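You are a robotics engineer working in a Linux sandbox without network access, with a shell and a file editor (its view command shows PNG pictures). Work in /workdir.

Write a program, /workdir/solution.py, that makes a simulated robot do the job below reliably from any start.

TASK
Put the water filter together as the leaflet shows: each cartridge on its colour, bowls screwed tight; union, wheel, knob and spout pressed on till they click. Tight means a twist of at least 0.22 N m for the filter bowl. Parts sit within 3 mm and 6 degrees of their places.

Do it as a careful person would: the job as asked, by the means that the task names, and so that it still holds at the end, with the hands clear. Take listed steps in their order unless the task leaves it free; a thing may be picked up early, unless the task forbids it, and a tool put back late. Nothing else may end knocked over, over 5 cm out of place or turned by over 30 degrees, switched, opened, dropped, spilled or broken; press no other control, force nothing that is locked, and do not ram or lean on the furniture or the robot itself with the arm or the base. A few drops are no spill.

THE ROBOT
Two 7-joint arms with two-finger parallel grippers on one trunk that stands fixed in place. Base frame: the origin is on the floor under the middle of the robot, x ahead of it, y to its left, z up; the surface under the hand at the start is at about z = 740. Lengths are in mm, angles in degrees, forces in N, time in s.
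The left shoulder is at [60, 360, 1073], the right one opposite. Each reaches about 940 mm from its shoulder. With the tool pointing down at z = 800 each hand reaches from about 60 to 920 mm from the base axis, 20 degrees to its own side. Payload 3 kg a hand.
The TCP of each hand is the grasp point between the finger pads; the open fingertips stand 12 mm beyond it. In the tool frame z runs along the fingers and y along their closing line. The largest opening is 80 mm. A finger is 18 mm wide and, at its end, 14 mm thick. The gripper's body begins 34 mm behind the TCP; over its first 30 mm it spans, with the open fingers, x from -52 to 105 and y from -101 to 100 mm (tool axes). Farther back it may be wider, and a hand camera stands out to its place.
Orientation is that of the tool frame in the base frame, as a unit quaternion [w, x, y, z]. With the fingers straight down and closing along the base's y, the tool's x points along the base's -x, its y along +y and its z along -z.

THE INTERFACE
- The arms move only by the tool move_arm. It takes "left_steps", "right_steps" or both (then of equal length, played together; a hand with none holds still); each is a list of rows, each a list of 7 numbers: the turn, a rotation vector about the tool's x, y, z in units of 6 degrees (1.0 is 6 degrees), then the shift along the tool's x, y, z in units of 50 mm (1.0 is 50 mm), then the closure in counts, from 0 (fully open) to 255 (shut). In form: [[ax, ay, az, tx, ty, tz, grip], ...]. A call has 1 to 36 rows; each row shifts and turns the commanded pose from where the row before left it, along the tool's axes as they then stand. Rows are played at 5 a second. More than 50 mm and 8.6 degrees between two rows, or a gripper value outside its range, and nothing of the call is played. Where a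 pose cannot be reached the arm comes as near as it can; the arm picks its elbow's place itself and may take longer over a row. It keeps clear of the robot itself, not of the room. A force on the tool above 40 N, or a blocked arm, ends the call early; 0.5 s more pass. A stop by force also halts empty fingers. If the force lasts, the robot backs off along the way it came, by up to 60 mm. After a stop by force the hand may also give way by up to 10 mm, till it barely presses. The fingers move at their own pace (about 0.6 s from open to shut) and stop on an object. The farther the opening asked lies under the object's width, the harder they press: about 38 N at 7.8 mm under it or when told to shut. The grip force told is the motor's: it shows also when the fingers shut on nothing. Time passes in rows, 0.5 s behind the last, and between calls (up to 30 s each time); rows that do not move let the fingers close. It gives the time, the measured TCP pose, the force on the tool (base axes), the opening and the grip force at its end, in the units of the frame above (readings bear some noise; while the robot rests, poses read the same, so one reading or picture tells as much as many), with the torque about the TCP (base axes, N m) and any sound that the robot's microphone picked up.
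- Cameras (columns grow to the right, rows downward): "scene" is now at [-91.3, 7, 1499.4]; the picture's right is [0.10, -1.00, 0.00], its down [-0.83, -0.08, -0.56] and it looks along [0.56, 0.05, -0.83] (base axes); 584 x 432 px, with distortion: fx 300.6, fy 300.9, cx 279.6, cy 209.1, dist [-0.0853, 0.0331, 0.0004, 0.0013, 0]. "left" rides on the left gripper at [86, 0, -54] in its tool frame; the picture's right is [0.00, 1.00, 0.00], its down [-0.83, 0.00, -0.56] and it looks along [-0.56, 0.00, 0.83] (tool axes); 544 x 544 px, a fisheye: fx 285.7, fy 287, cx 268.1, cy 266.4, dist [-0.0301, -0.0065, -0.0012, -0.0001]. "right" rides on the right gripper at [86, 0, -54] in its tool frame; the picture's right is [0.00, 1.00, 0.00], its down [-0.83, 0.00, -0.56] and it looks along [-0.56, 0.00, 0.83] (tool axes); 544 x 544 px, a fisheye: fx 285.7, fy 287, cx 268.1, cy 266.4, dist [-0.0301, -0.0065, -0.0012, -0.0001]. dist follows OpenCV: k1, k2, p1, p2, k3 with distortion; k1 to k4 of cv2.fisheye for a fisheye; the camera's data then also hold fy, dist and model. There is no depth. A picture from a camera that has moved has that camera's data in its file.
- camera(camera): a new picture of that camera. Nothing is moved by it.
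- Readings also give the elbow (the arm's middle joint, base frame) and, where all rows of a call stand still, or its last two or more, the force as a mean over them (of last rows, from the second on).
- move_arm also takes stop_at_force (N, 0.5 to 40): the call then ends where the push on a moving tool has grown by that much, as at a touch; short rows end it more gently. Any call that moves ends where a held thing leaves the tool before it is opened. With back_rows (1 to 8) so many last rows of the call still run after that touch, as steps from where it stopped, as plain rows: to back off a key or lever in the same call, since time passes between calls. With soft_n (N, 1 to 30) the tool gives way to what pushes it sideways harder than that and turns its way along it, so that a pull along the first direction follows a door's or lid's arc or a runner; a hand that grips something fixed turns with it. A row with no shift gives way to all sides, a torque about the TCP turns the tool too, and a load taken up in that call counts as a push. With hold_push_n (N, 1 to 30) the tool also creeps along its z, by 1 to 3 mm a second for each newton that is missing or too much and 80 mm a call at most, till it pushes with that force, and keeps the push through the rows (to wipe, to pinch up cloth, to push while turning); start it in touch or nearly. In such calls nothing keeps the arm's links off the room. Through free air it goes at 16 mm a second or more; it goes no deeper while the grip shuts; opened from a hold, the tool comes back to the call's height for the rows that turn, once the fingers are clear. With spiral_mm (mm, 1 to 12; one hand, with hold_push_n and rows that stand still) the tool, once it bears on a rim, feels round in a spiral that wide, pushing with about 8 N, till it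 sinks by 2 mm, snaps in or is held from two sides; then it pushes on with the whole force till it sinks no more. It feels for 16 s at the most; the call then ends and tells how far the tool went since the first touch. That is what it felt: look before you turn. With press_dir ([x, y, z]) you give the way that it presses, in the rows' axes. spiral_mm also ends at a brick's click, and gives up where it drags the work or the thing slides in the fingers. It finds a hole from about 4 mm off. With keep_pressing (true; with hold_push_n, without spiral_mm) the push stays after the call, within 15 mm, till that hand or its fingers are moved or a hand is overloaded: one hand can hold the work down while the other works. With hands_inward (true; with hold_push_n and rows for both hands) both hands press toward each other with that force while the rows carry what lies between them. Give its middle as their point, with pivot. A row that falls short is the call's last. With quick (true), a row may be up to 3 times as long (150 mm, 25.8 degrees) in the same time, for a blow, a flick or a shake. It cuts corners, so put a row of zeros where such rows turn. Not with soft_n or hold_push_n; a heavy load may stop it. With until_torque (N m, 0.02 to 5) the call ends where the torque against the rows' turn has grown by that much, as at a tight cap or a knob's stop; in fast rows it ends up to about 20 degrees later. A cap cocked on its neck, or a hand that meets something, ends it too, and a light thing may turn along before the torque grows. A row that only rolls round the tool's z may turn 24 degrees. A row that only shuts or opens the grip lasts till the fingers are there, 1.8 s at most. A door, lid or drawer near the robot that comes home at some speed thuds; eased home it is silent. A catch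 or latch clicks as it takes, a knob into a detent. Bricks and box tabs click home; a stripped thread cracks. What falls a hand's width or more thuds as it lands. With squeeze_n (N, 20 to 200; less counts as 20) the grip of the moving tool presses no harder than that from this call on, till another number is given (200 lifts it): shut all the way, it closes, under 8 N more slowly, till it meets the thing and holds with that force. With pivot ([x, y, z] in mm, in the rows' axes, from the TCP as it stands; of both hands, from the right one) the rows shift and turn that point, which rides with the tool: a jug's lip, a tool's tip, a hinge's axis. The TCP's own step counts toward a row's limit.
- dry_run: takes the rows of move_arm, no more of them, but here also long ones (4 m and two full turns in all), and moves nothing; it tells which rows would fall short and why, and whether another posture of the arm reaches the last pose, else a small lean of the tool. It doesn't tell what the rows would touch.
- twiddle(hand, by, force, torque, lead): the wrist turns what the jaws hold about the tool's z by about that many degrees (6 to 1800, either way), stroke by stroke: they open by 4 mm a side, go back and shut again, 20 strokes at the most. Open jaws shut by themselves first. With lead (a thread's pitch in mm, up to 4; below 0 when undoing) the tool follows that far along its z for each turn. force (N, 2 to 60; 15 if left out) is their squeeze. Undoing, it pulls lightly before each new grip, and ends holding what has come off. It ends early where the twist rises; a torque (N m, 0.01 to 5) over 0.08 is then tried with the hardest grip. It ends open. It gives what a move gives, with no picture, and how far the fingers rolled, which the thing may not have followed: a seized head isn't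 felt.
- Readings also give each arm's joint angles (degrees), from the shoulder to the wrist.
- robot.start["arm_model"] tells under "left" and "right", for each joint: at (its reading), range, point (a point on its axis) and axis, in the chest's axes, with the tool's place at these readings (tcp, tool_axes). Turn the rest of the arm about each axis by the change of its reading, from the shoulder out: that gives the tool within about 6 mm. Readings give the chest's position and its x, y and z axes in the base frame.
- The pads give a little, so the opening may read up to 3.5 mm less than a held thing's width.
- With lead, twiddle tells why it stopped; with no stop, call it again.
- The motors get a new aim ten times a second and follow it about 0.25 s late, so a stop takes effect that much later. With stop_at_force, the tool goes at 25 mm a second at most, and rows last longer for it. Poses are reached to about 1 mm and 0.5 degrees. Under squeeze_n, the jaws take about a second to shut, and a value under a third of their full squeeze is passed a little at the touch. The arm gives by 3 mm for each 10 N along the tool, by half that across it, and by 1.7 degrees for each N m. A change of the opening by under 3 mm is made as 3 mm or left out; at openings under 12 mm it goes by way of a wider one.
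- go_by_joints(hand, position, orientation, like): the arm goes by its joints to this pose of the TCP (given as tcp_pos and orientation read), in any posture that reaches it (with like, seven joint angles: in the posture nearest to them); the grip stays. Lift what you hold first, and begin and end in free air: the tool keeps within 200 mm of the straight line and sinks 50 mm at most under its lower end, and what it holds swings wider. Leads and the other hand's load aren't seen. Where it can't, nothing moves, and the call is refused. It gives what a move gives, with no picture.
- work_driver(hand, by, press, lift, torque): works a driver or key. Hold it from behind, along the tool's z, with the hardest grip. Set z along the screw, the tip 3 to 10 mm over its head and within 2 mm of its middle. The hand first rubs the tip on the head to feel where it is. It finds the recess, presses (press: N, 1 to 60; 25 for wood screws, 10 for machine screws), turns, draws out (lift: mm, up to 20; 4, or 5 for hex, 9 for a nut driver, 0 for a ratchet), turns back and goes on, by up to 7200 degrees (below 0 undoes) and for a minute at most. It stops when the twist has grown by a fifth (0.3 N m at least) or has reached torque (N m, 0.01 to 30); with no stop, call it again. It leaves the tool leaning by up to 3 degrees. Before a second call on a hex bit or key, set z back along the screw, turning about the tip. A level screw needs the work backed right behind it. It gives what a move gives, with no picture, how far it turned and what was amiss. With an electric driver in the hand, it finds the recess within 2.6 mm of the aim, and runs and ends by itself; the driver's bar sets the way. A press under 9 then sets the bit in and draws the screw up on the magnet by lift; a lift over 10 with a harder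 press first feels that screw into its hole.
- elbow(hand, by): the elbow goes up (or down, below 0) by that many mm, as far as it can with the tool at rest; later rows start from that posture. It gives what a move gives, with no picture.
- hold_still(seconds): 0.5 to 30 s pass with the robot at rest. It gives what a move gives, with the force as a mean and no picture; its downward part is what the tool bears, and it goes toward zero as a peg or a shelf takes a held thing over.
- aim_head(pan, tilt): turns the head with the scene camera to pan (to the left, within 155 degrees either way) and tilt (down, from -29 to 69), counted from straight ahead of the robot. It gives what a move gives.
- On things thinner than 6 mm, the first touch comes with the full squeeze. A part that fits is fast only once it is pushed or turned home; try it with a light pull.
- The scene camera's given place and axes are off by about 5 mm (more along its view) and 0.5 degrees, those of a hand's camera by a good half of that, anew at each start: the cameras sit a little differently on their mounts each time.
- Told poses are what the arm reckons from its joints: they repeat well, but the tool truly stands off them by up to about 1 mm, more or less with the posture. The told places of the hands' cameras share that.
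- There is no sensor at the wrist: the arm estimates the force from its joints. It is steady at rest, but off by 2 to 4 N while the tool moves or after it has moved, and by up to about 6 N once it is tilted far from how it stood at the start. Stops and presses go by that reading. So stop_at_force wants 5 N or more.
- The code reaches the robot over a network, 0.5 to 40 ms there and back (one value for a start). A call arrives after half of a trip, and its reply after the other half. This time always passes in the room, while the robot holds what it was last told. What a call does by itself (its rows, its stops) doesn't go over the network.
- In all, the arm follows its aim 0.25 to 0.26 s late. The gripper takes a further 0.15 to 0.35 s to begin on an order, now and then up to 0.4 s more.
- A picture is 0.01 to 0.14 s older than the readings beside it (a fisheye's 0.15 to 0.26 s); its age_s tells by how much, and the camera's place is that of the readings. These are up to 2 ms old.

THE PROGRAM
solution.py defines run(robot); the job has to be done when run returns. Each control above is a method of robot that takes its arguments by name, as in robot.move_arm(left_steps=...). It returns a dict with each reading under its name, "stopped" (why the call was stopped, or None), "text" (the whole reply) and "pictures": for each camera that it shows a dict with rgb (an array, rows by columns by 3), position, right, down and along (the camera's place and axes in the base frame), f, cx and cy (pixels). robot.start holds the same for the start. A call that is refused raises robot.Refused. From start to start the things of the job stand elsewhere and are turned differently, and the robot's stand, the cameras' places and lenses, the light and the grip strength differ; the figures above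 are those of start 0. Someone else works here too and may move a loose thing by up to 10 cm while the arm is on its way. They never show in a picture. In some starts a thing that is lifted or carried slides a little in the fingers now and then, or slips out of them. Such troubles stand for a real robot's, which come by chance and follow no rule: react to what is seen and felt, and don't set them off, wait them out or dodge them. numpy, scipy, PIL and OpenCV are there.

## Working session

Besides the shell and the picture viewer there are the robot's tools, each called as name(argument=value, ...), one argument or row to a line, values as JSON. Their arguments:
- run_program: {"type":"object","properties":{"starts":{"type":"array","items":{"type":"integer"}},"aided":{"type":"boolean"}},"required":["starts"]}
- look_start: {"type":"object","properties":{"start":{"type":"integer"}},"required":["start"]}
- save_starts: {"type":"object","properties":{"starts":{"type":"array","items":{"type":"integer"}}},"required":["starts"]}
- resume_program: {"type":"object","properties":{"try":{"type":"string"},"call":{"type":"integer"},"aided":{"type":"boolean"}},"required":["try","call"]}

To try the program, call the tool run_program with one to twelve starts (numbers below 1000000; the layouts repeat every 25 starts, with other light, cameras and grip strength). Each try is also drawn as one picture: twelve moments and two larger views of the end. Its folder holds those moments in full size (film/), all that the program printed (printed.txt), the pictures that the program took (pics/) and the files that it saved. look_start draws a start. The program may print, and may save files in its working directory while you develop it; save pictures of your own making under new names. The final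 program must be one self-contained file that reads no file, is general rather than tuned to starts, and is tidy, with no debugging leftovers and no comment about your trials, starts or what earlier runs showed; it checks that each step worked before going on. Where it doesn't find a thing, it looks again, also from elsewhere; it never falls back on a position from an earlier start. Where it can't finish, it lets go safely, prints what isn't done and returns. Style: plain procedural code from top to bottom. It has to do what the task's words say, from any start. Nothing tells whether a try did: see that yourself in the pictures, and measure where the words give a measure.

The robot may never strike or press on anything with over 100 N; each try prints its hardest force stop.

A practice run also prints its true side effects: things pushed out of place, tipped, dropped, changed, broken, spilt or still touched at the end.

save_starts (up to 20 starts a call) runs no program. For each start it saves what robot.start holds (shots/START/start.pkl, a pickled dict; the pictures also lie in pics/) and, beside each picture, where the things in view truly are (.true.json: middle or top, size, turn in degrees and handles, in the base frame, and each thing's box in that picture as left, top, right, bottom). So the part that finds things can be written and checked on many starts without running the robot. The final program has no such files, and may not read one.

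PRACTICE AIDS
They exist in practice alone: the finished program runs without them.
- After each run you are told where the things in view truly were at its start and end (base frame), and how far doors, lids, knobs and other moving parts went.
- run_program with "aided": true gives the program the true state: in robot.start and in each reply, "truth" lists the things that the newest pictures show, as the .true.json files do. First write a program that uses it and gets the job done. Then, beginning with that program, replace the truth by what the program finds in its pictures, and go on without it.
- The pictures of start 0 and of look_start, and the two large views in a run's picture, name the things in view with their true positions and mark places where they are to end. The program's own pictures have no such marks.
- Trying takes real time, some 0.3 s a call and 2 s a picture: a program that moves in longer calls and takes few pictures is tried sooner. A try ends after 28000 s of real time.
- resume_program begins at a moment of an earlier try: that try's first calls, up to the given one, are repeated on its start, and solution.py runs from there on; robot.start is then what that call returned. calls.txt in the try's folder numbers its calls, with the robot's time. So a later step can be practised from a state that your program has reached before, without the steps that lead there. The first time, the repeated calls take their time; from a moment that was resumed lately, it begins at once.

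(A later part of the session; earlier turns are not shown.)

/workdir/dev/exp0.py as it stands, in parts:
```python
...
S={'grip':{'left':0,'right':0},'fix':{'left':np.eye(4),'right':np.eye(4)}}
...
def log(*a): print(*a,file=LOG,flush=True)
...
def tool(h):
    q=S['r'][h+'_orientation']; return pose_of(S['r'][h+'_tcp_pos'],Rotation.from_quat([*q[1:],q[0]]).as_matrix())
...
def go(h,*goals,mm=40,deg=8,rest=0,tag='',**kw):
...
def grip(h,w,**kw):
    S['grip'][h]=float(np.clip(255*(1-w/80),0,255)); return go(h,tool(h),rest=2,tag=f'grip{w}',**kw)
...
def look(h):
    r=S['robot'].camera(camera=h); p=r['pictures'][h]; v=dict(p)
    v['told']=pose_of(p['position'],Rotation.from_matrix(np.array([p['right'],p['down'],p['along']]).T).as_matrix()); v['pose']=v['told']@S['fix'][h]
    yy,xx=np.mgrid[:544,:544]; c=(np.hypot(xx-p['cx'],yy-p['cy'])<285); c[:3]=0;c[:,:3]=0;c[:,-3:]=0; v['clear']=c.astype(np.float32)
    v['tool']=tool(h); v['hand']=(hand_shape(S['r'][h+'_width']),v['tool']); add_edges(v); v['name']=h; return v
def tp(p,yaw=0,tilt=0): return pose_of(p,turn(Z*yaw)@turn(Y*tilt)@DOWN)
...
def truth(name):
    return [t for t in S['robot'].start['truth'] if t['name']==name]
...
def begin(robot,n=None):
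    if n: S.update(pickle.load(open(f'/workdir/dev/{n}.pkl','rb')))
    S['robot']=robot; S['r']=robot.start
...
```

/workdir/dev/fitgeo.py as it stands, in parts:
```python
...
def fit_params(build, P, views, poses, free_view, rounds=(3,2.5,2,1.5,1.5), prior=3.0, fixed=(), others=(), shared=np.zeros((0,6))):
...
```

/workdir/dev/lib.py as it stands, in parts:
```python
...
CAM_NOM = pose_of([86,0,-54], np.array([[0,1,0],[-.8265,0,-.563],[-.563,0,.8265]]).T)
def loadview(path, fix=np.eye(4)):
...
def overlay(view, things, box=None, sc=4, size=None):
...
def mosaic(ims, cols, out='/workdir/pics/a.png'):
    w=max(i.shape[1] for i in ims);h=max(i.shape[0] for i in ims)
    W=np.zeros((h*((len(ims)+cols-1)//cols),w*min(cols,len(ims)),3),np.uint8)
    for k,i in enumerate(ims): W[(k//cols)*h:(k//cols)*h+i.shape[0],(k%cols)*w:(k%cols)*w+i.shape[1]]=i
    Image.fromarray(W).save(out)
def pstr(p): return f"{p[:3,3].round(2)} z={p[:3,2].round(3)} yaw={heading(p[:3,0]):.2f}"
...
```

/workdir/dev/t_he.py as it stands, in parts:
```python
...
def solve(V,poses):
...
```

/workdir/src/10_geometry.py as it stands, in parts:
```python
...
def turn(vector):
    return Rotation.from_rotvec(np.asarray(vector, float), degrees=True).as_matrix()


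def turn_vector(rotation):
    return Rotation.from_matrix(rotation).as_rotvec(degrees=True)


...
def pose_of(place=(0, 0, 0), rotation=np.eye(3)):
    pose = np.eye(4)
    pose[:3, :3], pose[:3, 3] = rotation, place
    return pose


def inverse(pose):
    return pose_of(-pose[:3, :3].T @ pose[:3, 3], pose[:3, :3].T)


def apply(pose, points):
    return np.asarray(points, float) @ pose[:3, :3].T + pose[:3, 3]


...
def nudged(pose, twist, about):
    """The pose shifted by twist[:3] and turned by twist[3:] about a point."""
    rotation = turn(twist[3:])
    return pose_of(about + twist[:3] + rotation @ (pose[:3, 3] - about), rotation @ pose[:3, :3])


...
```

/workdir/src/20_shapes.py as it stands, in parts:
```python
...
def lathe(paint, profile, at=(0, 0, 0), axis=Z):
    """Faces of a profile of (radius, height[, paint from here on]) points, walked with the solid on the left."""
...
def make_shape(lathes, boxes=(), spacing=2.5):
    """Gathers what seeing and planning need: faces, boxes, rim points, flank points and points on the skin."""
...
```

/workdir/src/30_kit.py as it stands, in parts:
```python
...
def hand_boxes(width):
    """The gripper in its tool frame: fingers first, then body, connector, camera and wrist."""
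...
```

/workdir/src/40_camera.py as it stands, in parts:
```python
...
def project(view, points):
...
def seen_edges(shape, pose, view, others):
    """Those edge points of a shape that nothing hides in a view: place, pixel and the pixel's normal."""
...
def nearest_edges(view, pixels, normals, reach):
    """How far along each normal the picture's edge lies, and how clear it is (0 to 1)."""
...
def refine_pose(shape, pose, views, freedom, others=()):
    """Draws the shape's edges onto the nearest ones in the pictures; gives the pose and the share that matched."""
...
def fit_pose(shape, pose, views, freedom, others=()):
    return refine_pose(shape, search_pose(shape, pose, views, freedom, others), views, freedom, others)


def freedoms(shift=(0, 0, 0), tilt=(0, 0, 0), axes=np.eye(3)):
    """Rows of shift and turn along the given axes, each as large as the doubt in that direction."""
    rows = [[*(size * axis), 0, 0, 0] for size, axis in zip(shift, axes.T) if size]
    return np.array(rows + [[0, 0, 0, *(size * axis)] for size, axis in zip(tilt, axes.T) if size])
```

```bash
cd /workdir/dev; cat > t_seal.py <<'E'
from fitgeo import *
st=pickle.load(open('state.pkl','rb')); fix=st['fix']['left']
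def ring(P): return make_shape([lathe('black',[(P['ri'],0),(P['ro'],0),(P['ro'],P['h']),(P['ri'],P['h']),(P['ri'],0)])])
def ped(P): return make_shape([lathe('mat',[(P['rp'],0),(P['rp'],P['hp']),(P['rb'],P['hp']),(P['rb'],P['hb']),(0,P['hb'])])])
d='../runs/010_start1/pics/'
V=[loadview(d+f'{k:03d}_left.png',fix) for k in (101,104)]
ims=[]
P=dict(ri=24.6,ro=29.2,h=5); VV=[];PP=[]
for c in ([505,227,745.5],[590,231,745.5],[422,226,745.5]):
    pass
P2=dict(rp=28.5,hp=7.6,rb=23,hb=11.3)
for c in ([505,286,748],[590,288,748]):
    p,m=fit_pose(ped(P2),pose_of(c),V,freedoms((2,2,0))); print(pstr(p),m)
    Q,ps=fit_params(ped,P2,V,[p,p],freedoms((1,1,0)))
    for v,q in zip(V,ps): ims.append(overlay(v,[(ped(Q),q)],size=300))
# ring in hand
for k,c in ((41,[418.7,286,802.5]),(66,[504.1,288.5,802]),(45,None),(70,None)):
    v=loadview(d+f'{k:03d}_left.png',fix); T=v['told']@inverse(CAM_NOM)
    p0=pose_of(T[:3,3]+[0,27,-15.3]); v['clear'][:335]=v['clear'][:335]; 
    hand=({'faces':np.zeros((0,11)),'boxes':hand_boxes(4)[:7],'middle':np.zeros(3),'radius':1e4},T)
    yy,xx=np.mgrid[:544,:544]; v['clear']=(yy<440).astype(np.float32)
    p,m=fit_pose(ring(P),p0,[v],freedoms((1,.5,1),(2,2,0)),[hand]); print(k,(p[:3,3]-T[:3,3]).round(2),p[:3,2].round(3),m)
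    Q,ps=fit_params(ring,P,[v],[p],freedoms((1,.5,.3),(2,2,0)),others=[hand]); print((ps[0][:3,3]-T[:3,3]).round(2))
    ims.append(overlay(v,[(ring(Q),ps[0])],size=300))
mosaic(ims,4)
E
python3 t_seal.py
```

```text
[504.8  287.98 748.  ] z=[0. 0. 1.] yaw=0.00 0.3240352359327294
rms 0.321 match 0.39
rp=27.73(0.25), hp=9.40(1.02), rb=22.55(0.22), hb=13.68(0.97)
[592.11 290.78 748.  ] z=[0. 0. 1.] yaw=0.00 0.32700198614041665
rms 0.254 match 0.5
rp=27.53(0.17), hp=7.39(0.55), rb=22.67(0.18), hb=10.57(0.57)
41 [  2.2   26.56 -16.15] [-0.018 -0.029  0.999] 0.3627305809591237
rms 0.195 match 0.63
ri=25.70(0.18), ro=29.35(0.19), h=4.24(0.20)
[  2.22  26.4  -16.16]
66 [  1.67  26.33 -16.8 ] [-0.002 -0.005  1.   ] 0.4080258199907048
rms 0.21 match 0.64
ri=25.90(0.17), ro=29.53(0.19), h=4.30(0.19)
[  2.38  26.5  -16.69]
45 [  2.2   26.65 -15.37] [-0.032 -0.033  0.999] 0.3920390381883006
rms 0.279 match 0.58
ri=26.02(0.19), ro=29.72(0.22), h=4.21(0.22)
[  2.88  26.23 -15.3 ]
70 [  1.57  26.4  -15.8 ] [-0.008 -0.02   1.   ] 0.3729736622643922
rms 0.161 match 0.64
ri=25.52(0.17), ro=29.18(0.19), h=4.12(0.19)
[  1.41  26.18 -15.86]
```

View /workdir/pics/a.png

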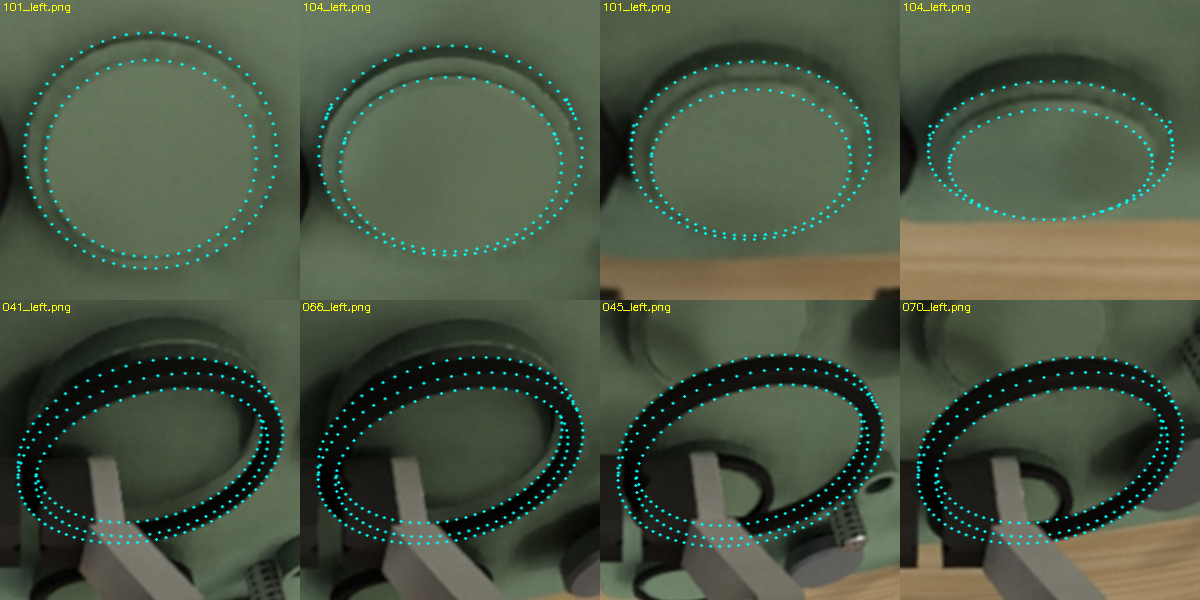

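```bash
cd /workdir; cat > solution.py <<'E'
import sys; sys.path.insert(0,'/workdir/dev')
from exp0 import *
def run(robot):
    begin(robot); b=truth('filter base')[0]; log(b)
    c=np.array(b['middle'][:2]); 
    for h in ('left','right'):
        home=tool(h); s=1 if h=='left' else -1
        o='right' if h=='left' else 'left'
        go(o,tp([520,-s*330,1060]))
        go(h,tp([*tool(h)[:2,3],1050]),tp([*c,1050]))
        for z,yaws in ((980,(0,-60,-120)),(890,(-120,-60,0,60,120)),(835,(120,60,0,-60,-120))):
            for yaw in yaws:
                go(h,tp([*c,z],yaw),rest=4,tag=f'{z} {yaw}'); log(S['r'][h+'_joint angles']); look(h)
        for p,yaw,tilt in (((60,0,900),0,0),((0,80,900),0,0),((0,-80,900),0,0),((-30,0,900),0,25),((60,0,900),0,-25)):
            go(h,tp([c[0]+p[0],c[1]+p[1],p[2]],yaw,tilt),rest=4); look(h)
        for w in (40,20,0):
            grip(h,w); go(h,tool(h),rest=3,tag='w'); look(h)
        grip(h,80)
        go(h,tp([*c,1050]),tp([520,s*330,1060]))
E
```

```text
(no output)
```

run_program(
  starts=[1,3],
  aided=true,
)

```text
start 1: the program crashed; ended at 0 s after 0 calls; force stops 0; side effects: none; picture: runs/011_start1/film.png
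truly, at the start (base frame, mm): filter base middle [470.0, 67.0, 770.0], turned 9.0 degrees; bowl seal middle [417.0, 287.0, 758.0], turned -88.0 degrees; sediment cartridge middle [502.0, 465.0, 790.0], turned 139.0 degrees; centring disc middle [415.0, 365.0, 760.0], turned -88.0 degrees; bowl seal middle [502.0, 289.0, 758.0], turned -88.0 degrees; carbon cartridge middle [624.0, 464.0, 790.0], turned -88.0 degrees; centring disc middle [326.0, 362.0, 759.0], turned 43.0 degrees; bowl seal middle [587.0, 291.0, 758.0], turned -88.0 degrees; mineral cartridge middle [421.0, 477.0, 790.0], turned -47.0 degrees; centring disc middle [561.0, 360.0, 759.0], turned 86.0 degrees; inlet strainer middle [514.0, 354.0, 764.0], turned 76.0 degrees; filter bowl middle [353.0, -234.0, 776.0], turned 35.0 degrees; filter bowl middle [488.0, -389.0, 776.0], turned -147.0 degrees; filter bowl middle [596.0, -289.0, 777.0], turned 74.0 degrees; hose union middle [341.0, 455.0, 764.0], turned 109.0 degrees; month wheel middle [504.0, -283.0, 756.0], turned -133.0 degrees
truly, at the end (base frame, mm): filter base middle [470.0, 67.0, 770.0], turned 9.0 degrees; bowl seal middle [417.0, 287.0, 758.0], turned -88.0 degrees; sediment cartridge middle [502.0, 465.0, 790.0], turned 139.0 degrees; centring disc middle [415.0, 365.0, 760.0], turned -88.0 degrees; bowl seal middle [502.0, 289.0, 758.0], turned -88.0 degrees; carbon cartridge middle [624.0, 464.0, 790.0], turned -88.0 degrees; centring disc middle [326.0, 362.0, 759.0], turned 43.0 degrees; bowl seal middle [587.0, 291.0, 758.0], turned -88.0 degrees; mineral cartridge middle [421.0, 477.0, 790.0], turned -47.0 degrees; centring disc middle [561.0, 360.0, 759.0], turned 86.0 degrees; inlet strainer middle [514.0, 354.0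, 764.0], turned 76.0 degrees; filter bowl middle [353.0, -234.0, 776.0], turned 35.0 degrees; filter bowl middle [488.0, -389.0, 776.0], turned -147.0 degrees; filter bowl middle [596.0, -289.0, 777.0], turned 74.0 degrees; hose union middle [341.0, 455.0, 764.0], turned 109.0 degrees; month wheel middle [504.0, -283.0, 756.0], turned -133.0 degrees
Traceback (most recent call last):
  File "solution.py", line 5, in run
    c=np.array(b['middle'][:2]);
               ~^^^^^^^^^^
KeyError: 'middle'

start 3: the program crashed; ended at 0 s after 0 calls; force stops 0; side effects: none; picture: runs/011_start3/film.png
truly, at the start (base frame, mm): filter base middle [530.0, 81.0, 770.0], turned 160.0 degrees; bowl seal middle [467.0, 307.0, 758.0], turned -88.0 degrees; sediment cartridge middle [536.0, 490.0, 790.0], turned 15.0 degrees; centring disc middle [479.0, 408.0, 759.0], turned -14.0 degrees; bowl seal middle [552.0, 310.0, 758.0], turned -88.0 degrees; carbon cartridge middle [568.0, 561.0, 759.0], turned 4.0 degrees; centring disc middle [560.0, 406.0, 759.0], turned 96.0 degrees; bowl seal middle [637.0, 314.0, 758.0], turned -88.0 degrees; mineral cartridge middle [444.0, 480.0, 790.0], turned -125.0 degrees; centring disc middle [707.0, 511.0, 751.0], turned 108.0 degrees; inlet strainer middle [483.0, 238.0, 747.0], turned 7.0 degrees; filter bowl middle [632.0, -150.0, 776.0], turned 173.0 degrees; filter bowl middle [661.0, -361.0, 776.0], turned -150.0 degrees; filter bowl middle [564.0, -294.0, 777.0], turned 112.0 degrees; hose union middle [370.0, 432.0, 764.0], turned 170.0 degrees; month wheel middle [413.0, -154.0, 756.0], turned -58.0 degrees
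truly, at the end (base frame, mm): filter base middle [530.0, 81.0, 770.0], turned 160.0 degrees; bowl seal middle [467.0, 307.0, 758.0], turned -88.0 degrees; sediment cartridge middle [536.0, 490.0, 790.0], turned 15.0 degrees; centring disc middle [479.0, 408.0, 759.0], turned -14.0 degrees; bowl seal middle [552.0, 310.0, 758.0], turned -88.0 degrees; carbon cartridge middle [568.0, 561.0, 759.0], turned 4.0 degrees; centring disc middle [560.0, 406.0, 759.0], turned 96.0 degrees; bowl seal middle [637.0, 314.0, 758.0], turned -88.0 degrees; mineral cartridge middle [444.0, 480.0, 790.0], turned -125.0 degrees; centring disc middle [707.0, 511.0, 751.0], turned 108.0 degrees; inlet strainer middle [483.0, 238.0, 747.0], turned 7.0 degrees; filter bowl middle [632.0, -150.0, 776.0], turned 173.0 degrees; filter bowl middle [661.0, -361.0, 776.0], turned -150.0 degrees; filter bowl middle [564.0, -294.0, 777.0], turned 112.0 degrees; hose union middle [370.0, 432.0, 764.0], turned 170.0 degrees; month wheel middle [413.0, -154.0, 756.0], turned -58.0 degrees
Traceback (most recent call last):
  File "solution.py", line 5, in run
    c=np.array(b['middle'][:2]);
               ~^^^^^^^^^^
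KeyError: 'middle'
```

```bash
cd /workdir; cat runs/011_start1/log.txt; cat runs/006_start25/solution.py | head -30; ls shots/3; python3 -c "
import json,glob
print(json.load(open(glob.glob('shots/3/pics/*right.true.json')[0]))[:2])" | cut -c1-900
```

```text
{'name': 'filter base', 'centre': [470.0, 67.0, 770.0], 'size': [300.0, 140.0, 60.0], 'yaw': 9.0, 'tilt': 0, 'foot_top_z': [740.0, 800.0]}
import numpy as np, cv2, time, os
from scipy.spatial.transform import Rotation as Rot
S={}
def upd(r):
    S['r']=r; return r
def pose(h):
    r=S['r']; q=r[h+'_orientation']
    return np.array(r[h+'_tcp_pos'],float), Rot.from_quat([q[1],q[2],q[3],q[0]]).as_matrix()
def rz(a): return Rot.from_euler('z',a,degrees=True).as_matrix()
def ry(a): return Rot.from_euler('y',a,degrees=True).as_matrix()
def rx(a): return Rot.from_euler('x',a,degrees=True).as_matrix()
DOWN=np.diag([-1.,1,-1])
def rows_to(p0,R0,p1,R1,grip,mm=40,deg=8):
    rv=Rot.from_matrix(R0.T@R1).as_rotvec(degrees=True)
    n=max(1,int(np.ceil(max(np.linalg.norm(p1-p0)/mm,np.linalg.norm(rv)/deg))))
    rows=[];R=R0
    for i in range(n):
        t=R.T@(p1-p0)/n
        rows.append([*(rv/n/6),*(t/50),grip])
        R=R@Rot.from_rotvec(rv/n,degrees=True).as_matrix()
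    return [[float(x) for x in r] for r in rows]
def go(h,p1,R1,grip=0,mm=40,deg=8,**kw):
    p0,R0=pose(h); p1=np.array(p1,float)
    rows=rows_to(p0,R0,p1,R1,grip,mm,deg)
    for i in range(0,len(rows),36):
        r=upd(S['robot'].move_arm(**{h+'_steps':rows[i:i+36]},**kw))
    p,R=pose(h)
    print('go',h,p1.round(1),'err',(p-p1).round(1),Rot.from_matrix(R1.T@R).as_rotvec(degrees=True).round(2),r['stopped'],r['time_s'],list(r['pictures']),r[h+'_wrist_force'],r[h+'_joint angles'])
    return r
CAM=np.array([86,0,-54.])
pics
start.pklTraceback (most recent call last):
  File "<string>", line 3, in <module>
    print(json.load(open(glob.glob('shots/3/pics/*right.true.json')[0]))[:2])
          ~~~~~~~~~~~~~~~~~~~~~~~~~~~~~~~~~~~~~~~~~~~~~~~~~~~~~~~~~~~~~~^^^^
KeyError: slice(None, 2, None)
```

```bash
cd /workdir; sed -i "s/b\['middle'\]/b['centre']/" solution.py
```

```text
(no output)
```

run_program(
  starts=[1,3],
  aided=true,
)

```text
start 1: the program ran to its end; ended at 131 s after 98 calls; force stops 0; side effects: none; picture: runs/012_start1/film.png
truly, at the start (base frame, mm): filter base middle [470.0, 67.0, 770.0], turned 9.0 degrees; bowl seal middle [417.0, 287.0, 758.0], turned -88.0 degrees; sediment cartridge middle [502.0, 465.0, 790.0], turned 139.0 degrees; centring disc middle [415.0, 365.0, 760.0], turned -88.0 degrees; bowl seal middle [502.0, 289.0, 758.0], turned -88.0 degrees; carbon cartridge middle [624.0, 464.0, 790.0], turned -88.0 degrees; centring disc middle [326.0, 362.0, 759.0], turned 43.0 degrees; bowl seal middle [587.0, 291.0, 758.0], turned -88.0 degrees; mineral cartridge middle [421.0, 477.0, 790.0], turned -47.0 degrees; centring disc middle [561.0, 360.0, 759.0], turned 86.0 degrees; inlet strainer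 middle [514.0, 354.0, 764.0], turned 76.0 degrees; filter bowl middle [353.0, -234.0, 776.0], turned 35.0 degrees; filter bowl middle [488.0, -389.0, 776.0], turned -147.0 degrees; filter bowl middle [596.0, -289.0, 777.0], turned 74.0 degrees; hose union middle [341.0, 455.0, 764.0], turned 109.0 degrees; month wheel middle [504.0, -283.0, 756.0], turned -133.0 degrees
truly, at the end (base frame, mm): filter base middle [470.0, 67.0, 770.0], turned 9.0 degrees; bowl seal middle [417.0, 287.0, 758.0], turned -88.0 degrees; sediment cartridge middle [502.0, 465.0, 790.0], turned 139.0 degrees; centring disc middle [415.0, 365.0, 760.0], turned -88.0 degrees; bowl seal middle [502.0, 289.0, 758.0], turned -88.0 degrees; carbon cartridge middle [624.0, 464.0, 790.0], turned -88.0 degrees; centring disc middle [326.0, 362.0, 759.0], turned 43.0 degrees; bowl seal middle [587.0, 291.0, 758.0], turned -88.0 degrees; mineral cartridge middle [421.0, 477.0, 790.0], turned -47.0 degrees; centring disc middle [561.0, 360.0, 759.0], turned 86.0 degrees; inlet strainer middle [514.0, 354.0, 764.0], turned 76.0 degrees; filter bowl middle [353.0, -234.0, 776.0], turned 35.0 degrees; filter bowl middle [488.0, -389.0, 776.0], turned -147.0 degrees; filter bowl middle [596.0, -289.0, 777.0], turned 74.0 degrees; hose union middle [341.0, 455.0, 764.0], turned 109.0 degrees; month wheel middle [504.0, -283.0, 756.0], turned -133.0 degrees

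start 3: the program ran to its end; ended at 131 s after 98 calls; force stops 0; side effects: none; picture: runs/012_start3/film.png
truly, at the start (base frame, mm): filter base middle [530.0, 81.0, 770.0], turned 160.0 degrees; bowl seal middle [467.0, 307.0, 758.0], turned -88.0 degrees; sediment cartridge middle [536.0, 490.0, 790.0], turned 15.0 degrees; centring disc middle [479.0, 408.0, 759.0], turned -14.0 degrees; bowl seal middle [552.0, 310.0, 758.0], turned -88.0 degrees; carbon cartridge middle [568.0, 561.0, 759.0], turned 4.0 degrees; centring disc middle [560.0, 406.0, 759.0], turned 96.0 degrees; bowl seal middle [637.0, 314.0, 758.0], turned -88.0 degrees; mineral cartridge middle [444.0, 480.0, 790.0], turned -125.0 degrees; centring disc middle [707.0, 511.0, 751.0], turned 108.0 degrees; inlet strainer middle [483.0, 238.0, 747.0], turned 7.0 degrees; filter bowl middle [632.0, -150.0, 776.0], turned 173.0 degrees; filter bowl middle [661.0, -361.0, 776.0], turned -150.0 degrees; filter bowl middle [564.0, -294.0, 777.0], turned 112.0 degrees; hose union middle [370.0, 432.0, 764.0], turned 170.0 degrees; month wheel middle [413.0, -154.0, 756.0], turned -58.0 degrees
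truly, at the end (base frame, mm): filter base middle [530.0, 81.0, 770.0], turned 160.0 degrees; bowl seal middle [467.0, 307.0, 758.0], turned -88.0 degrees; sediment cartridge middle [536.0, 490.0, 790.0], turned 15.0 degrees; centring disc middle [479.0, 408.0, 759.0], turned -14.0 degrees; bowl seal middle [552.0, 310.0, 758.0], turned -88.0 degrees; carbon cartridge middle [568.0, 561.0, 759.0], turned 4.0 degrees; centring disc middle [560.0, 406.0, 759.0], turned 96.0 degrees; bowl seal middle [637.0, 314.0, 758.0], turned -88.0 degrees; mineral cartridge middle [444.0, 480.0, 790.0], turned -125.0 degrees; centring disc middle [707.0, 511.0, 751.0], turned 108.0 degrees; inlet strainer middle [483.0, 238.0, 747.0], turned 7.0 degrees; filter bowl middle [632.0, -150.0, 776.0], turned 173.0 degrees; filter bowl middle [661.0, -361.0, 776.0], turned -150.0 degrees; filter bowl middle [564.0, -294.0, 777.0], turned 112.0 degrees; hose union middle [370.0, 432.0, 764.0], turned 170.0 degrees; month wheel middle [413.0, -154.0, 756.0], turned -58.0 degrees
```

```bash
cd /workdir; cut -c1-110 runs/012_start1/log.txt | head -28; cd dev; cat > t_ba.py <<'E'
from lib import *
def hand_of(v,w=80):
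    T=v['told']@inverse(CAM_NOM)
    return ({'faces':np.zeros((0,11)),'boxes':hand_boxes(w)[:7],'middle':np.zeros(3),'radius':1e4},T)
def setup(V,x,keys):
    out=[]
    for v in V:
        u=dict(v); u['pose']=v['told']@pose_of(x[:3],turn(x[3:6])); u['dist']=list(v['dist'])
        for k,d in zip(keys,x[12:]):
            if k=='F': u['f']=v['f']*(1+d/100); u['fy']=v['fy']*(1+d/100)
            elif k=='k1': u['dist'][0]+=d/100
            elif k=='asp': u['fy']=u['fy']*(1+d/100)
            else: u[k]=v[k]+d
        out.append(u)
    return out
def bundle(V,B0,keys=(),zs=1.0,x0=None):
    sh=SHAPES['base']; x=np.zeros(12+len(keys))
    if x0 is not None: x[:12]=x0[:12]
    sig=np.r_[2,2,2.5,.3,.3,.3, 50,50,zs,.1,.1,5,[3]*len(keys)]
    for reach in (3,2,1.5,1.5):
        U=setup(V,x,keys); B=nudged(B0,x[6:12],B0[:3,3]); data=[]
        for u in U:
            pts,px,n=seen_edges(sh,B,u,[hand_of(u)]); gap,cl=nearest_edges(u,px,n,reach)
            data.append((apply(inverse(B),pts),px+gap[:,None]*n,n,cl))
        def res(x):
            U=setup(V,x,keys); B=nudged(B0,x[6:12],B0[:3,3])
            return np.concatenate([((project(u,apply(B,d[0]))-d[1])*d[2]).sum(1)*d[3] for u,d in zip(U,data)]+[x/sig*1.0])
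        s=least_squares(res,x,loss='cauchy',f_scale=.5); x=s.x
    r=res(x)[:-len(x)]
    print(keys,'x',x.round(2),'med',np.median(abs(r[r!=0])).round(3))
    return x,setup(V,x,keys),nudged(B0,x[6:12],B0[:3,3])
if __name__=='__main__':
  for st,B0 in ((1,pose_of([470,67,740],turn(Z*9))),(3,pose_of([530,81,740],turn(Z*160)))):
    for h in ('left','right'):
        V=[loadview(f) for f in sorted(glob.glob(f'../runs/012_start{st}/pics/*_{h}.png'))[1:19]]
        for v in V: yy,xx=np.mgrid[:544,:544]; v['clear']=((np.hypot(xx-v['cx'],yy-v['cy'])<285)&(yy>3)&(xx>3)&(xx<540)).astype(np.float32)
        P=[fit_pose(SHAPES['base'],B0,[v],freedoms((3,3,3),(.5,.5,.7)),[hand_of(v)])[0] for v in V]
        import t_he
        print(st,h); F=t_he.solve(V[:8],P[:8]); x0=np.r_[F[:3,3],turn_vector(F[:3,:3]),np.zeros(6)]
        x,U,B=bundle(V,B0,x0=x0)
        for u in U:
            p,m=refine_pose(SHAPES['base'],B,[u],freedoms((2,2,2),(.5,.5,.5)),[hand_of(u)]); T=u['told']@inverse(CAM_NOM); 
            if h=='left': print('  ',T[:3,3].round(),(T[:3,:3].T@(p[:3,3]-B[:3,3])).round(2),(T[:3,:3].T@turn_vector(p[:3,:3]@B[:3,:3].T)).round(2),round(m,2))
        bundle(V,B0,('F',),x0=x);bundle(V,B0,('F','asp','cx','cy','k1'),x0=x)
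E
time python3 t_ba.py
```

```text
{'name': 'filter base', 'centre': [470.0, 67.0, 770.0], 'size': [300.0, 140.0, 60.0], 'yaw': 9.0, 'tilt': 0, '
980 0 left at [470.1  67.5 979.7] err [ 0.1  0.5 -0.3] F [-1.8, 0.4, 1.6] T [-0.07, -0.19, 0.03] w 80.0 0.0 t 
[14.9, -0.6, 20.5, 133.8, 0.3, 46.8, 35.4]
980 -60 left at [470.3  67.5 979.2] err [ 0.3  0.5 -0.8] F [0.0, 0.5, 0.6] T [0.01, -0.11, -0.05] w 80.0 0.0 t
[15.4, -0.5, 20.1, 133.7, 0.3, 46.8, -25.0]
980 -120 left at [469.8  66.5 980.3] err [-0.2 -0.5  0.3] F [0.8, -0.2, 1.2] T [0.06, 0.11, 0.02] w 80.0 0.1 t
[15.8, -0.6, 19.7, 133.7, 0.6, 46.8, -84.9]
890 -120 left at [469.9  66.8 890.3] err [-0.1 -0.2  0.3] F [-0.3, 0.0, 1.4] T [0.06, -0.05, 0.1] w 80.0 0.0 t
[16.4, 10.1, 18.7, 136.8, -5.9, 33.5, -80.2]
890 -60 left at [469.9  67.  890.3] err [-0.1  0.   0.3] F [-1.6, 0.1, 0.6] T [0.05, -0.2, 0.02] w 80.0 0.1 t 
[22.6, 10.0, 12.7, 136.4, -4.0, 34.3, -21.6]
890 0 left at [470.   67.1 890.3] err [0.  0.1 0.3] F [0.4, 0.9, 0.1] T [-0.07, -0.06, 0.11] w 80.0 0.0 t 19.8
[28.5, 9.7, 6.9, 136.6, -2.5, 33.8, 37.4]
890 60 left at [470.   66.9 890.2] err [ 0.  -0.1  0.2] F [-0.8, 0.8, 0.4] T [0.05, -0.2, 0.03] w 80.0 0.0 t 2
[34.2, 9.6, 1.3, 136.8, -0.5, 33.4, 95.8]
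890 120 left at [470.2  66.7 890.4] err [ 0.2 -0.3  0.4] F [-1.3, 1.0, 1.2] T [0.0, -0.16, -0.02] w 80.0 0.1 t
[112.2, 41.0, -76.5, 132.5, 54.9, 51.5, 118.4]
835 120 left at [469.5  67.6 834.9] err [-0.5  0.6 -0.1] F [-1.2, 0.7, 2.8] T [-0.12, -0.13, 0.1] w 80.0 0.1 t
[104.8, 44.1, -66.3, 131.6, 61.2, 46.8, 114.9]
835 60 left at [470.2  66.5 834.7] err [ 0.2 -0.5 -0.3] F [-0.7, 0.4, -0.5] T [0.0, -0.17, -0.06] w 80.0 0.1 t
[99.3, 36.8, -60.2, 132.4, 52.8, 40.6, 60.0]
835 0 left at [470.1  67.  834.9] err [ 0.1  0.  -0.1] F [-1.2, 0.7, 1.3] T [-0.05, -0.2, -0.02] w 80.0 0.1 t 
[90.2, 28.8, -50.9, 134.0, 41.4, 34.1, 6.7]
835 -60 left at [469.8  67.2 834.5] err [-0.2  0.2 -0.5] F [-1.5, 0.4, 1.4] T [0.06, -0.25, 0.02] w 80.0 0.1 t
[78.8, 23.5, -40.3, 135.0, 30.9, 30.5, -46.0]
835 -120 left at [470.1  67.4 835.1] err [0.1 0.4 0.1] F [-1.2, 0.8, 0.2] T [-0.05, -0.11, -0.08] w 80.0 0.1 t
[69.0, 20.5, -31.1, 135.7, 22.4, 28.5, -100.5]
grip40 left at [529.5  67.4 900.3] err [0. 0. 0.] F [-2.2, 0.7, 0.2] T [-0.05, -0.26, -0.2] w 40.0 0.0 t 54.8 
1 left
[ -1.93  -0.23   3.    -0.02  -0.13  -0.06 470.43  65.37   8.65]
[0.22 0.29 0.17 0.1  0.15 0.04] [-0.    0.    0.01 -3.15  0.43 -0.  ]
() x [-1.55 -0.51  2.31 -0.2  -0.25 -0.03  0.46 -1.86  0.74 -0.31  0.01 -0.46] med 0.334
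   [471.  68. 980.] [-0.18  0.17  0.16] [ 0.18 -0.04 -0.04] 0.74
   [471.  68. 980.] [ 0.15 -0.31  0.25] [ 0.06 -0.18 -0.05] 0.73
   [470.  67. 981.] [ 0.33 -0.54 -0.02] [-0.15 -0.04  0.01] 0.75
   [471.  67. 891.] [0.13 0.06 0.02] [-0.06 -0.11  0.02] 0.74
   [470.  67. 891.] [-0.15 -0.08  0.02] [ 0.02 -0.11 -0.06] 0.75
   [470.  67. 890.] [-0.22  0.01  0.31] [-0.   -0.06 -0.02] 0.67
   [471.  67. 891.] [-0.23 -0.08 -0.15] [-0.14 -0.16 -0.01] 0.62
   [471.  67. 891.] [-0.3   0.32 -0.11] [ 0.1  -0.31  0.05] 0.66
   [470.  67. 836.] [ 0.24  0.17 -0.33] [ 0.03 -0.35 -0.03] 0.65
   [471.  66. 835.] [ 0.03 -0.12 -0.06] [-0.12 -0.21 -0.  ] 0.59
   [470.  67. 835.] [-0.19 -0.21  0.09] [-0.02 -0.04  0.  ] 0.65
   [470.  67. 835.] [-0.21 -0.03  0.22] [ 0.02 -0.16 -0.03] 0.7
   [471.  68. 836.] [-0.19  0.12 -0.16] [ 0.03 -0.07  0.02] 0.73
   [530.  67. 902.] [-0.12 -0.08  0.05] [ 0.14 -0.12 -0.01] 0.7
   [470. 147. 900.] [-0.11 -0.23  0.42] [ 0.23 -0.04  0.03] 0.72
   [470. -13. 900.] [-0.17  0.16 -0.02] [-0.19  0.06 -0.05] 0.62
   [441.  67. 901.] [-0.05  0.01  0.04] [ 0.18 -0.09  0.  ] 0.71
   [530.  67. 900.] [ 0.05 -0.16 -0.18] [0.03 0.04 0.  ] 0.65
('F',) x [-1.54 -0.49  1.95 -0.19 -0.25 -0.03  0.46 -1.86  0.71 -0.31  0.02 -0.46  0.2 ] med 0.332
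('F', 'asp', 'cx', 'cy', 'k1') x [-1.52 -0.54  2.14 -0.21 -0.15 -0.03  0.46 -1.87  0.63 -0.31  0.02 -0.45  0.32 -0.08  0.52  0.07 -0.3 ] med 0.328
1 right
[  1.79  -0.73   4.8    0.12   0.34   0.07 469.51  63.83   8.39]
[0.39 0.51 0.62 0.12 0.13 0.09] [ 0.   -0.    0.02 -2.45  0.95  0.  ]
() x [ 1.74 -1.85  4.69 -0.11  0.33 -0.02 -0.44 -3.4  -0.19 -0.29  0.08 -0.55] med 0.396
('F',) x [ 1.87 -1.55  3.38 -0.04  0.29  0.01 -0.46 -3.41 -0.11 -0.21  0.16 -0.62  0.63] med 0.379
('F', 'asp', 'cx', 'cy', 'k1') x [ 1.87 -1.73  3.69 -0.01  0.47  0.01 -0.49 -3.45 -0.07 -0.26  0.18 -0.59  0.66  0.13  0.86 -0.46 -0.57] med 0.371
3 left
[ -0.42  -1.81  -2.09  -0.02  -0.03  -0.05 532.04  82.74 160.14]
[0.1  0.1  0.25 0.14 0.04 0.04] [ 0.   -0.   -0.   -1.59  1.88  0.  ]
() x [-0.81 -2.   -2.24 -0.1   0.06 -0.12  1.91  1.73  0.31  0.14 -0.16  0.25] med 0.292
   [530.  81. 981.] [-0.33 -0.21  0.67] [ 0.23 -0.13  0.05] 0.7
   [531.  81. 981.] [-0.12  0.11  0.48] [-0.03 -0.15 -0.03] 0.74
   [531.  81. 980.] [0.14 0.17 0.01] [-0.02  0.01 -0.05] 0.71
   [530.  81. 891.] [ 0.01 -0.1  -0.06] [-0.03  0.02 -0.03] 0.7
   [531.  81. 891.] [-0.16  0.    0.16] [-0.07 -0.07 -0.04] 0.73
   [530.  81. 891.] [-0.01  0.01  0.08] [ 0.05 -0.07  0.05] 0.69
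   [531.  81. 891.] [-0.17 -0.19 -0.09] [ 0.03 -0.05  0.02] 0.71
   [531.  81. 891.] [ 0.06 -0.13  0.17] [-0.08  0.08  0.03] 0.68
   [531.  81. 835.] [-0.16  0.06  0.01] [ 0.07 -0.15 -0.05] 0.65
   [531.  80. 836.] [ 0.17  0.12 -0.24] [-0.09 -0.17 -0.07] 0.63
   [530.  81. 835.] [-0.    0.02 -0.18] [-0.08 -0.01  0.  ] 0.72
   [530.  81. 835.] [-0.11 -0.12 -0.13] [ 0.01 -0.07  0.03] 0.72
   [531.  81. 836.] [-0.06  0.06  0.13] [ 0.04  0.07 -0.04] 0.66
   [590.  81. 900.] [-0.29 -0.13  0.37] [ 0.2  -0.1   0.03] 0.75
   [530. 160. 900.] [-0.12 -0.36  0.23] [ 0.09 -0.04  0.03] 0.72
   [530.   0. 900.] [-0.    0.08  0.02] [-0.04 -0.06 -0.01] 0.71
   [501.  81. 901.] [ 0.16 -0.08 -0.03] [ 0.08 -0.22  0.11] 0.72
   [590.  82. 900.] [ 0.06 -0.06  0.31] [ 0.04 -0.04 -0.  ] 0.7
('F',) x [-0.82 -1.99 -2.39 -0.09  0.06 -0.12  1.91  1.73  0.3   0.14 -0.15  0.25  0.08] med 0.293
('F', 'asp', 'cx', 'cy', 'k1') x [-0.79 -1.97 -2.41 -0.13  0.13 -0.12  1.9   1.73  0.32  0.14 -0.15  0.25  0.07  0.01  0.39  0.19  0.01] med 0.294
3 right
[  0.33  -0.09   2.05  -0.12  -0.06   0.05 531.08  82.49 160.31]
[0.36 0.94 0.74 0.12 0.15 0.05] [-0.   -0.    0.   -0.77  0.88 -0.  ]
() x [ 0.42 -0.98  2.63 -0.29 -0.03  0.12  1.14  1.98 -0.42  0.23 -0.14  0.28] med 0.324
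('F',) x [ 0.41 -0.97  2.27 -0.28 -0.02  0.12  1.13  1.97 -0.43  0.23 -0.13  0.28  0.19] med 0.324
('F', 'asp', 'cx', 'cy', 'k1') x [ 0.47 -0.95  2.3  -0.38  0.13  0.13  1.13  1.97 -0.49  0.22 -0.13  0.28  0.23 -0.05  0.84  0.51 -0.02] med 0.322
real	0m23.203s
user	0m36.879s
sys	0m0.460s
```

```bash
cd /workdir/dev; cat > t_ba2.py <<'E'
from t_ba import *
st=pickle.load(open('state.pkl','rb')); F=st['fix']['left']; print(F[:3,3],turn_vector(F[:3,:3]))
x=np.array([-0.81,-2.,-2.24,-0.1,0.06,-0.12,1.91,1.73,0.31,0.14,-0.16,0.25]); B0=pose_of([530,81,740],turn(Z*160)); B=nudged(B0,x[6:],B0[:3,3])
fs=sorted(glob.glob(f'../runs/012_start3/pics/*_left.png'))[1:19]
V=setup([loadview(fs[k]) for k in (9,12)],x,())
ims=[overlay(v,[(SHAPES['base'],B)],box=(0,30,544,340),sc=2.3) for v in V]
mosaic(ims,1)
E
python3 t_ba2.py
```

```text
[-2.70110202  0.47927877  3.10035024] [0.07657295 0.04225007 0.04165455]
```

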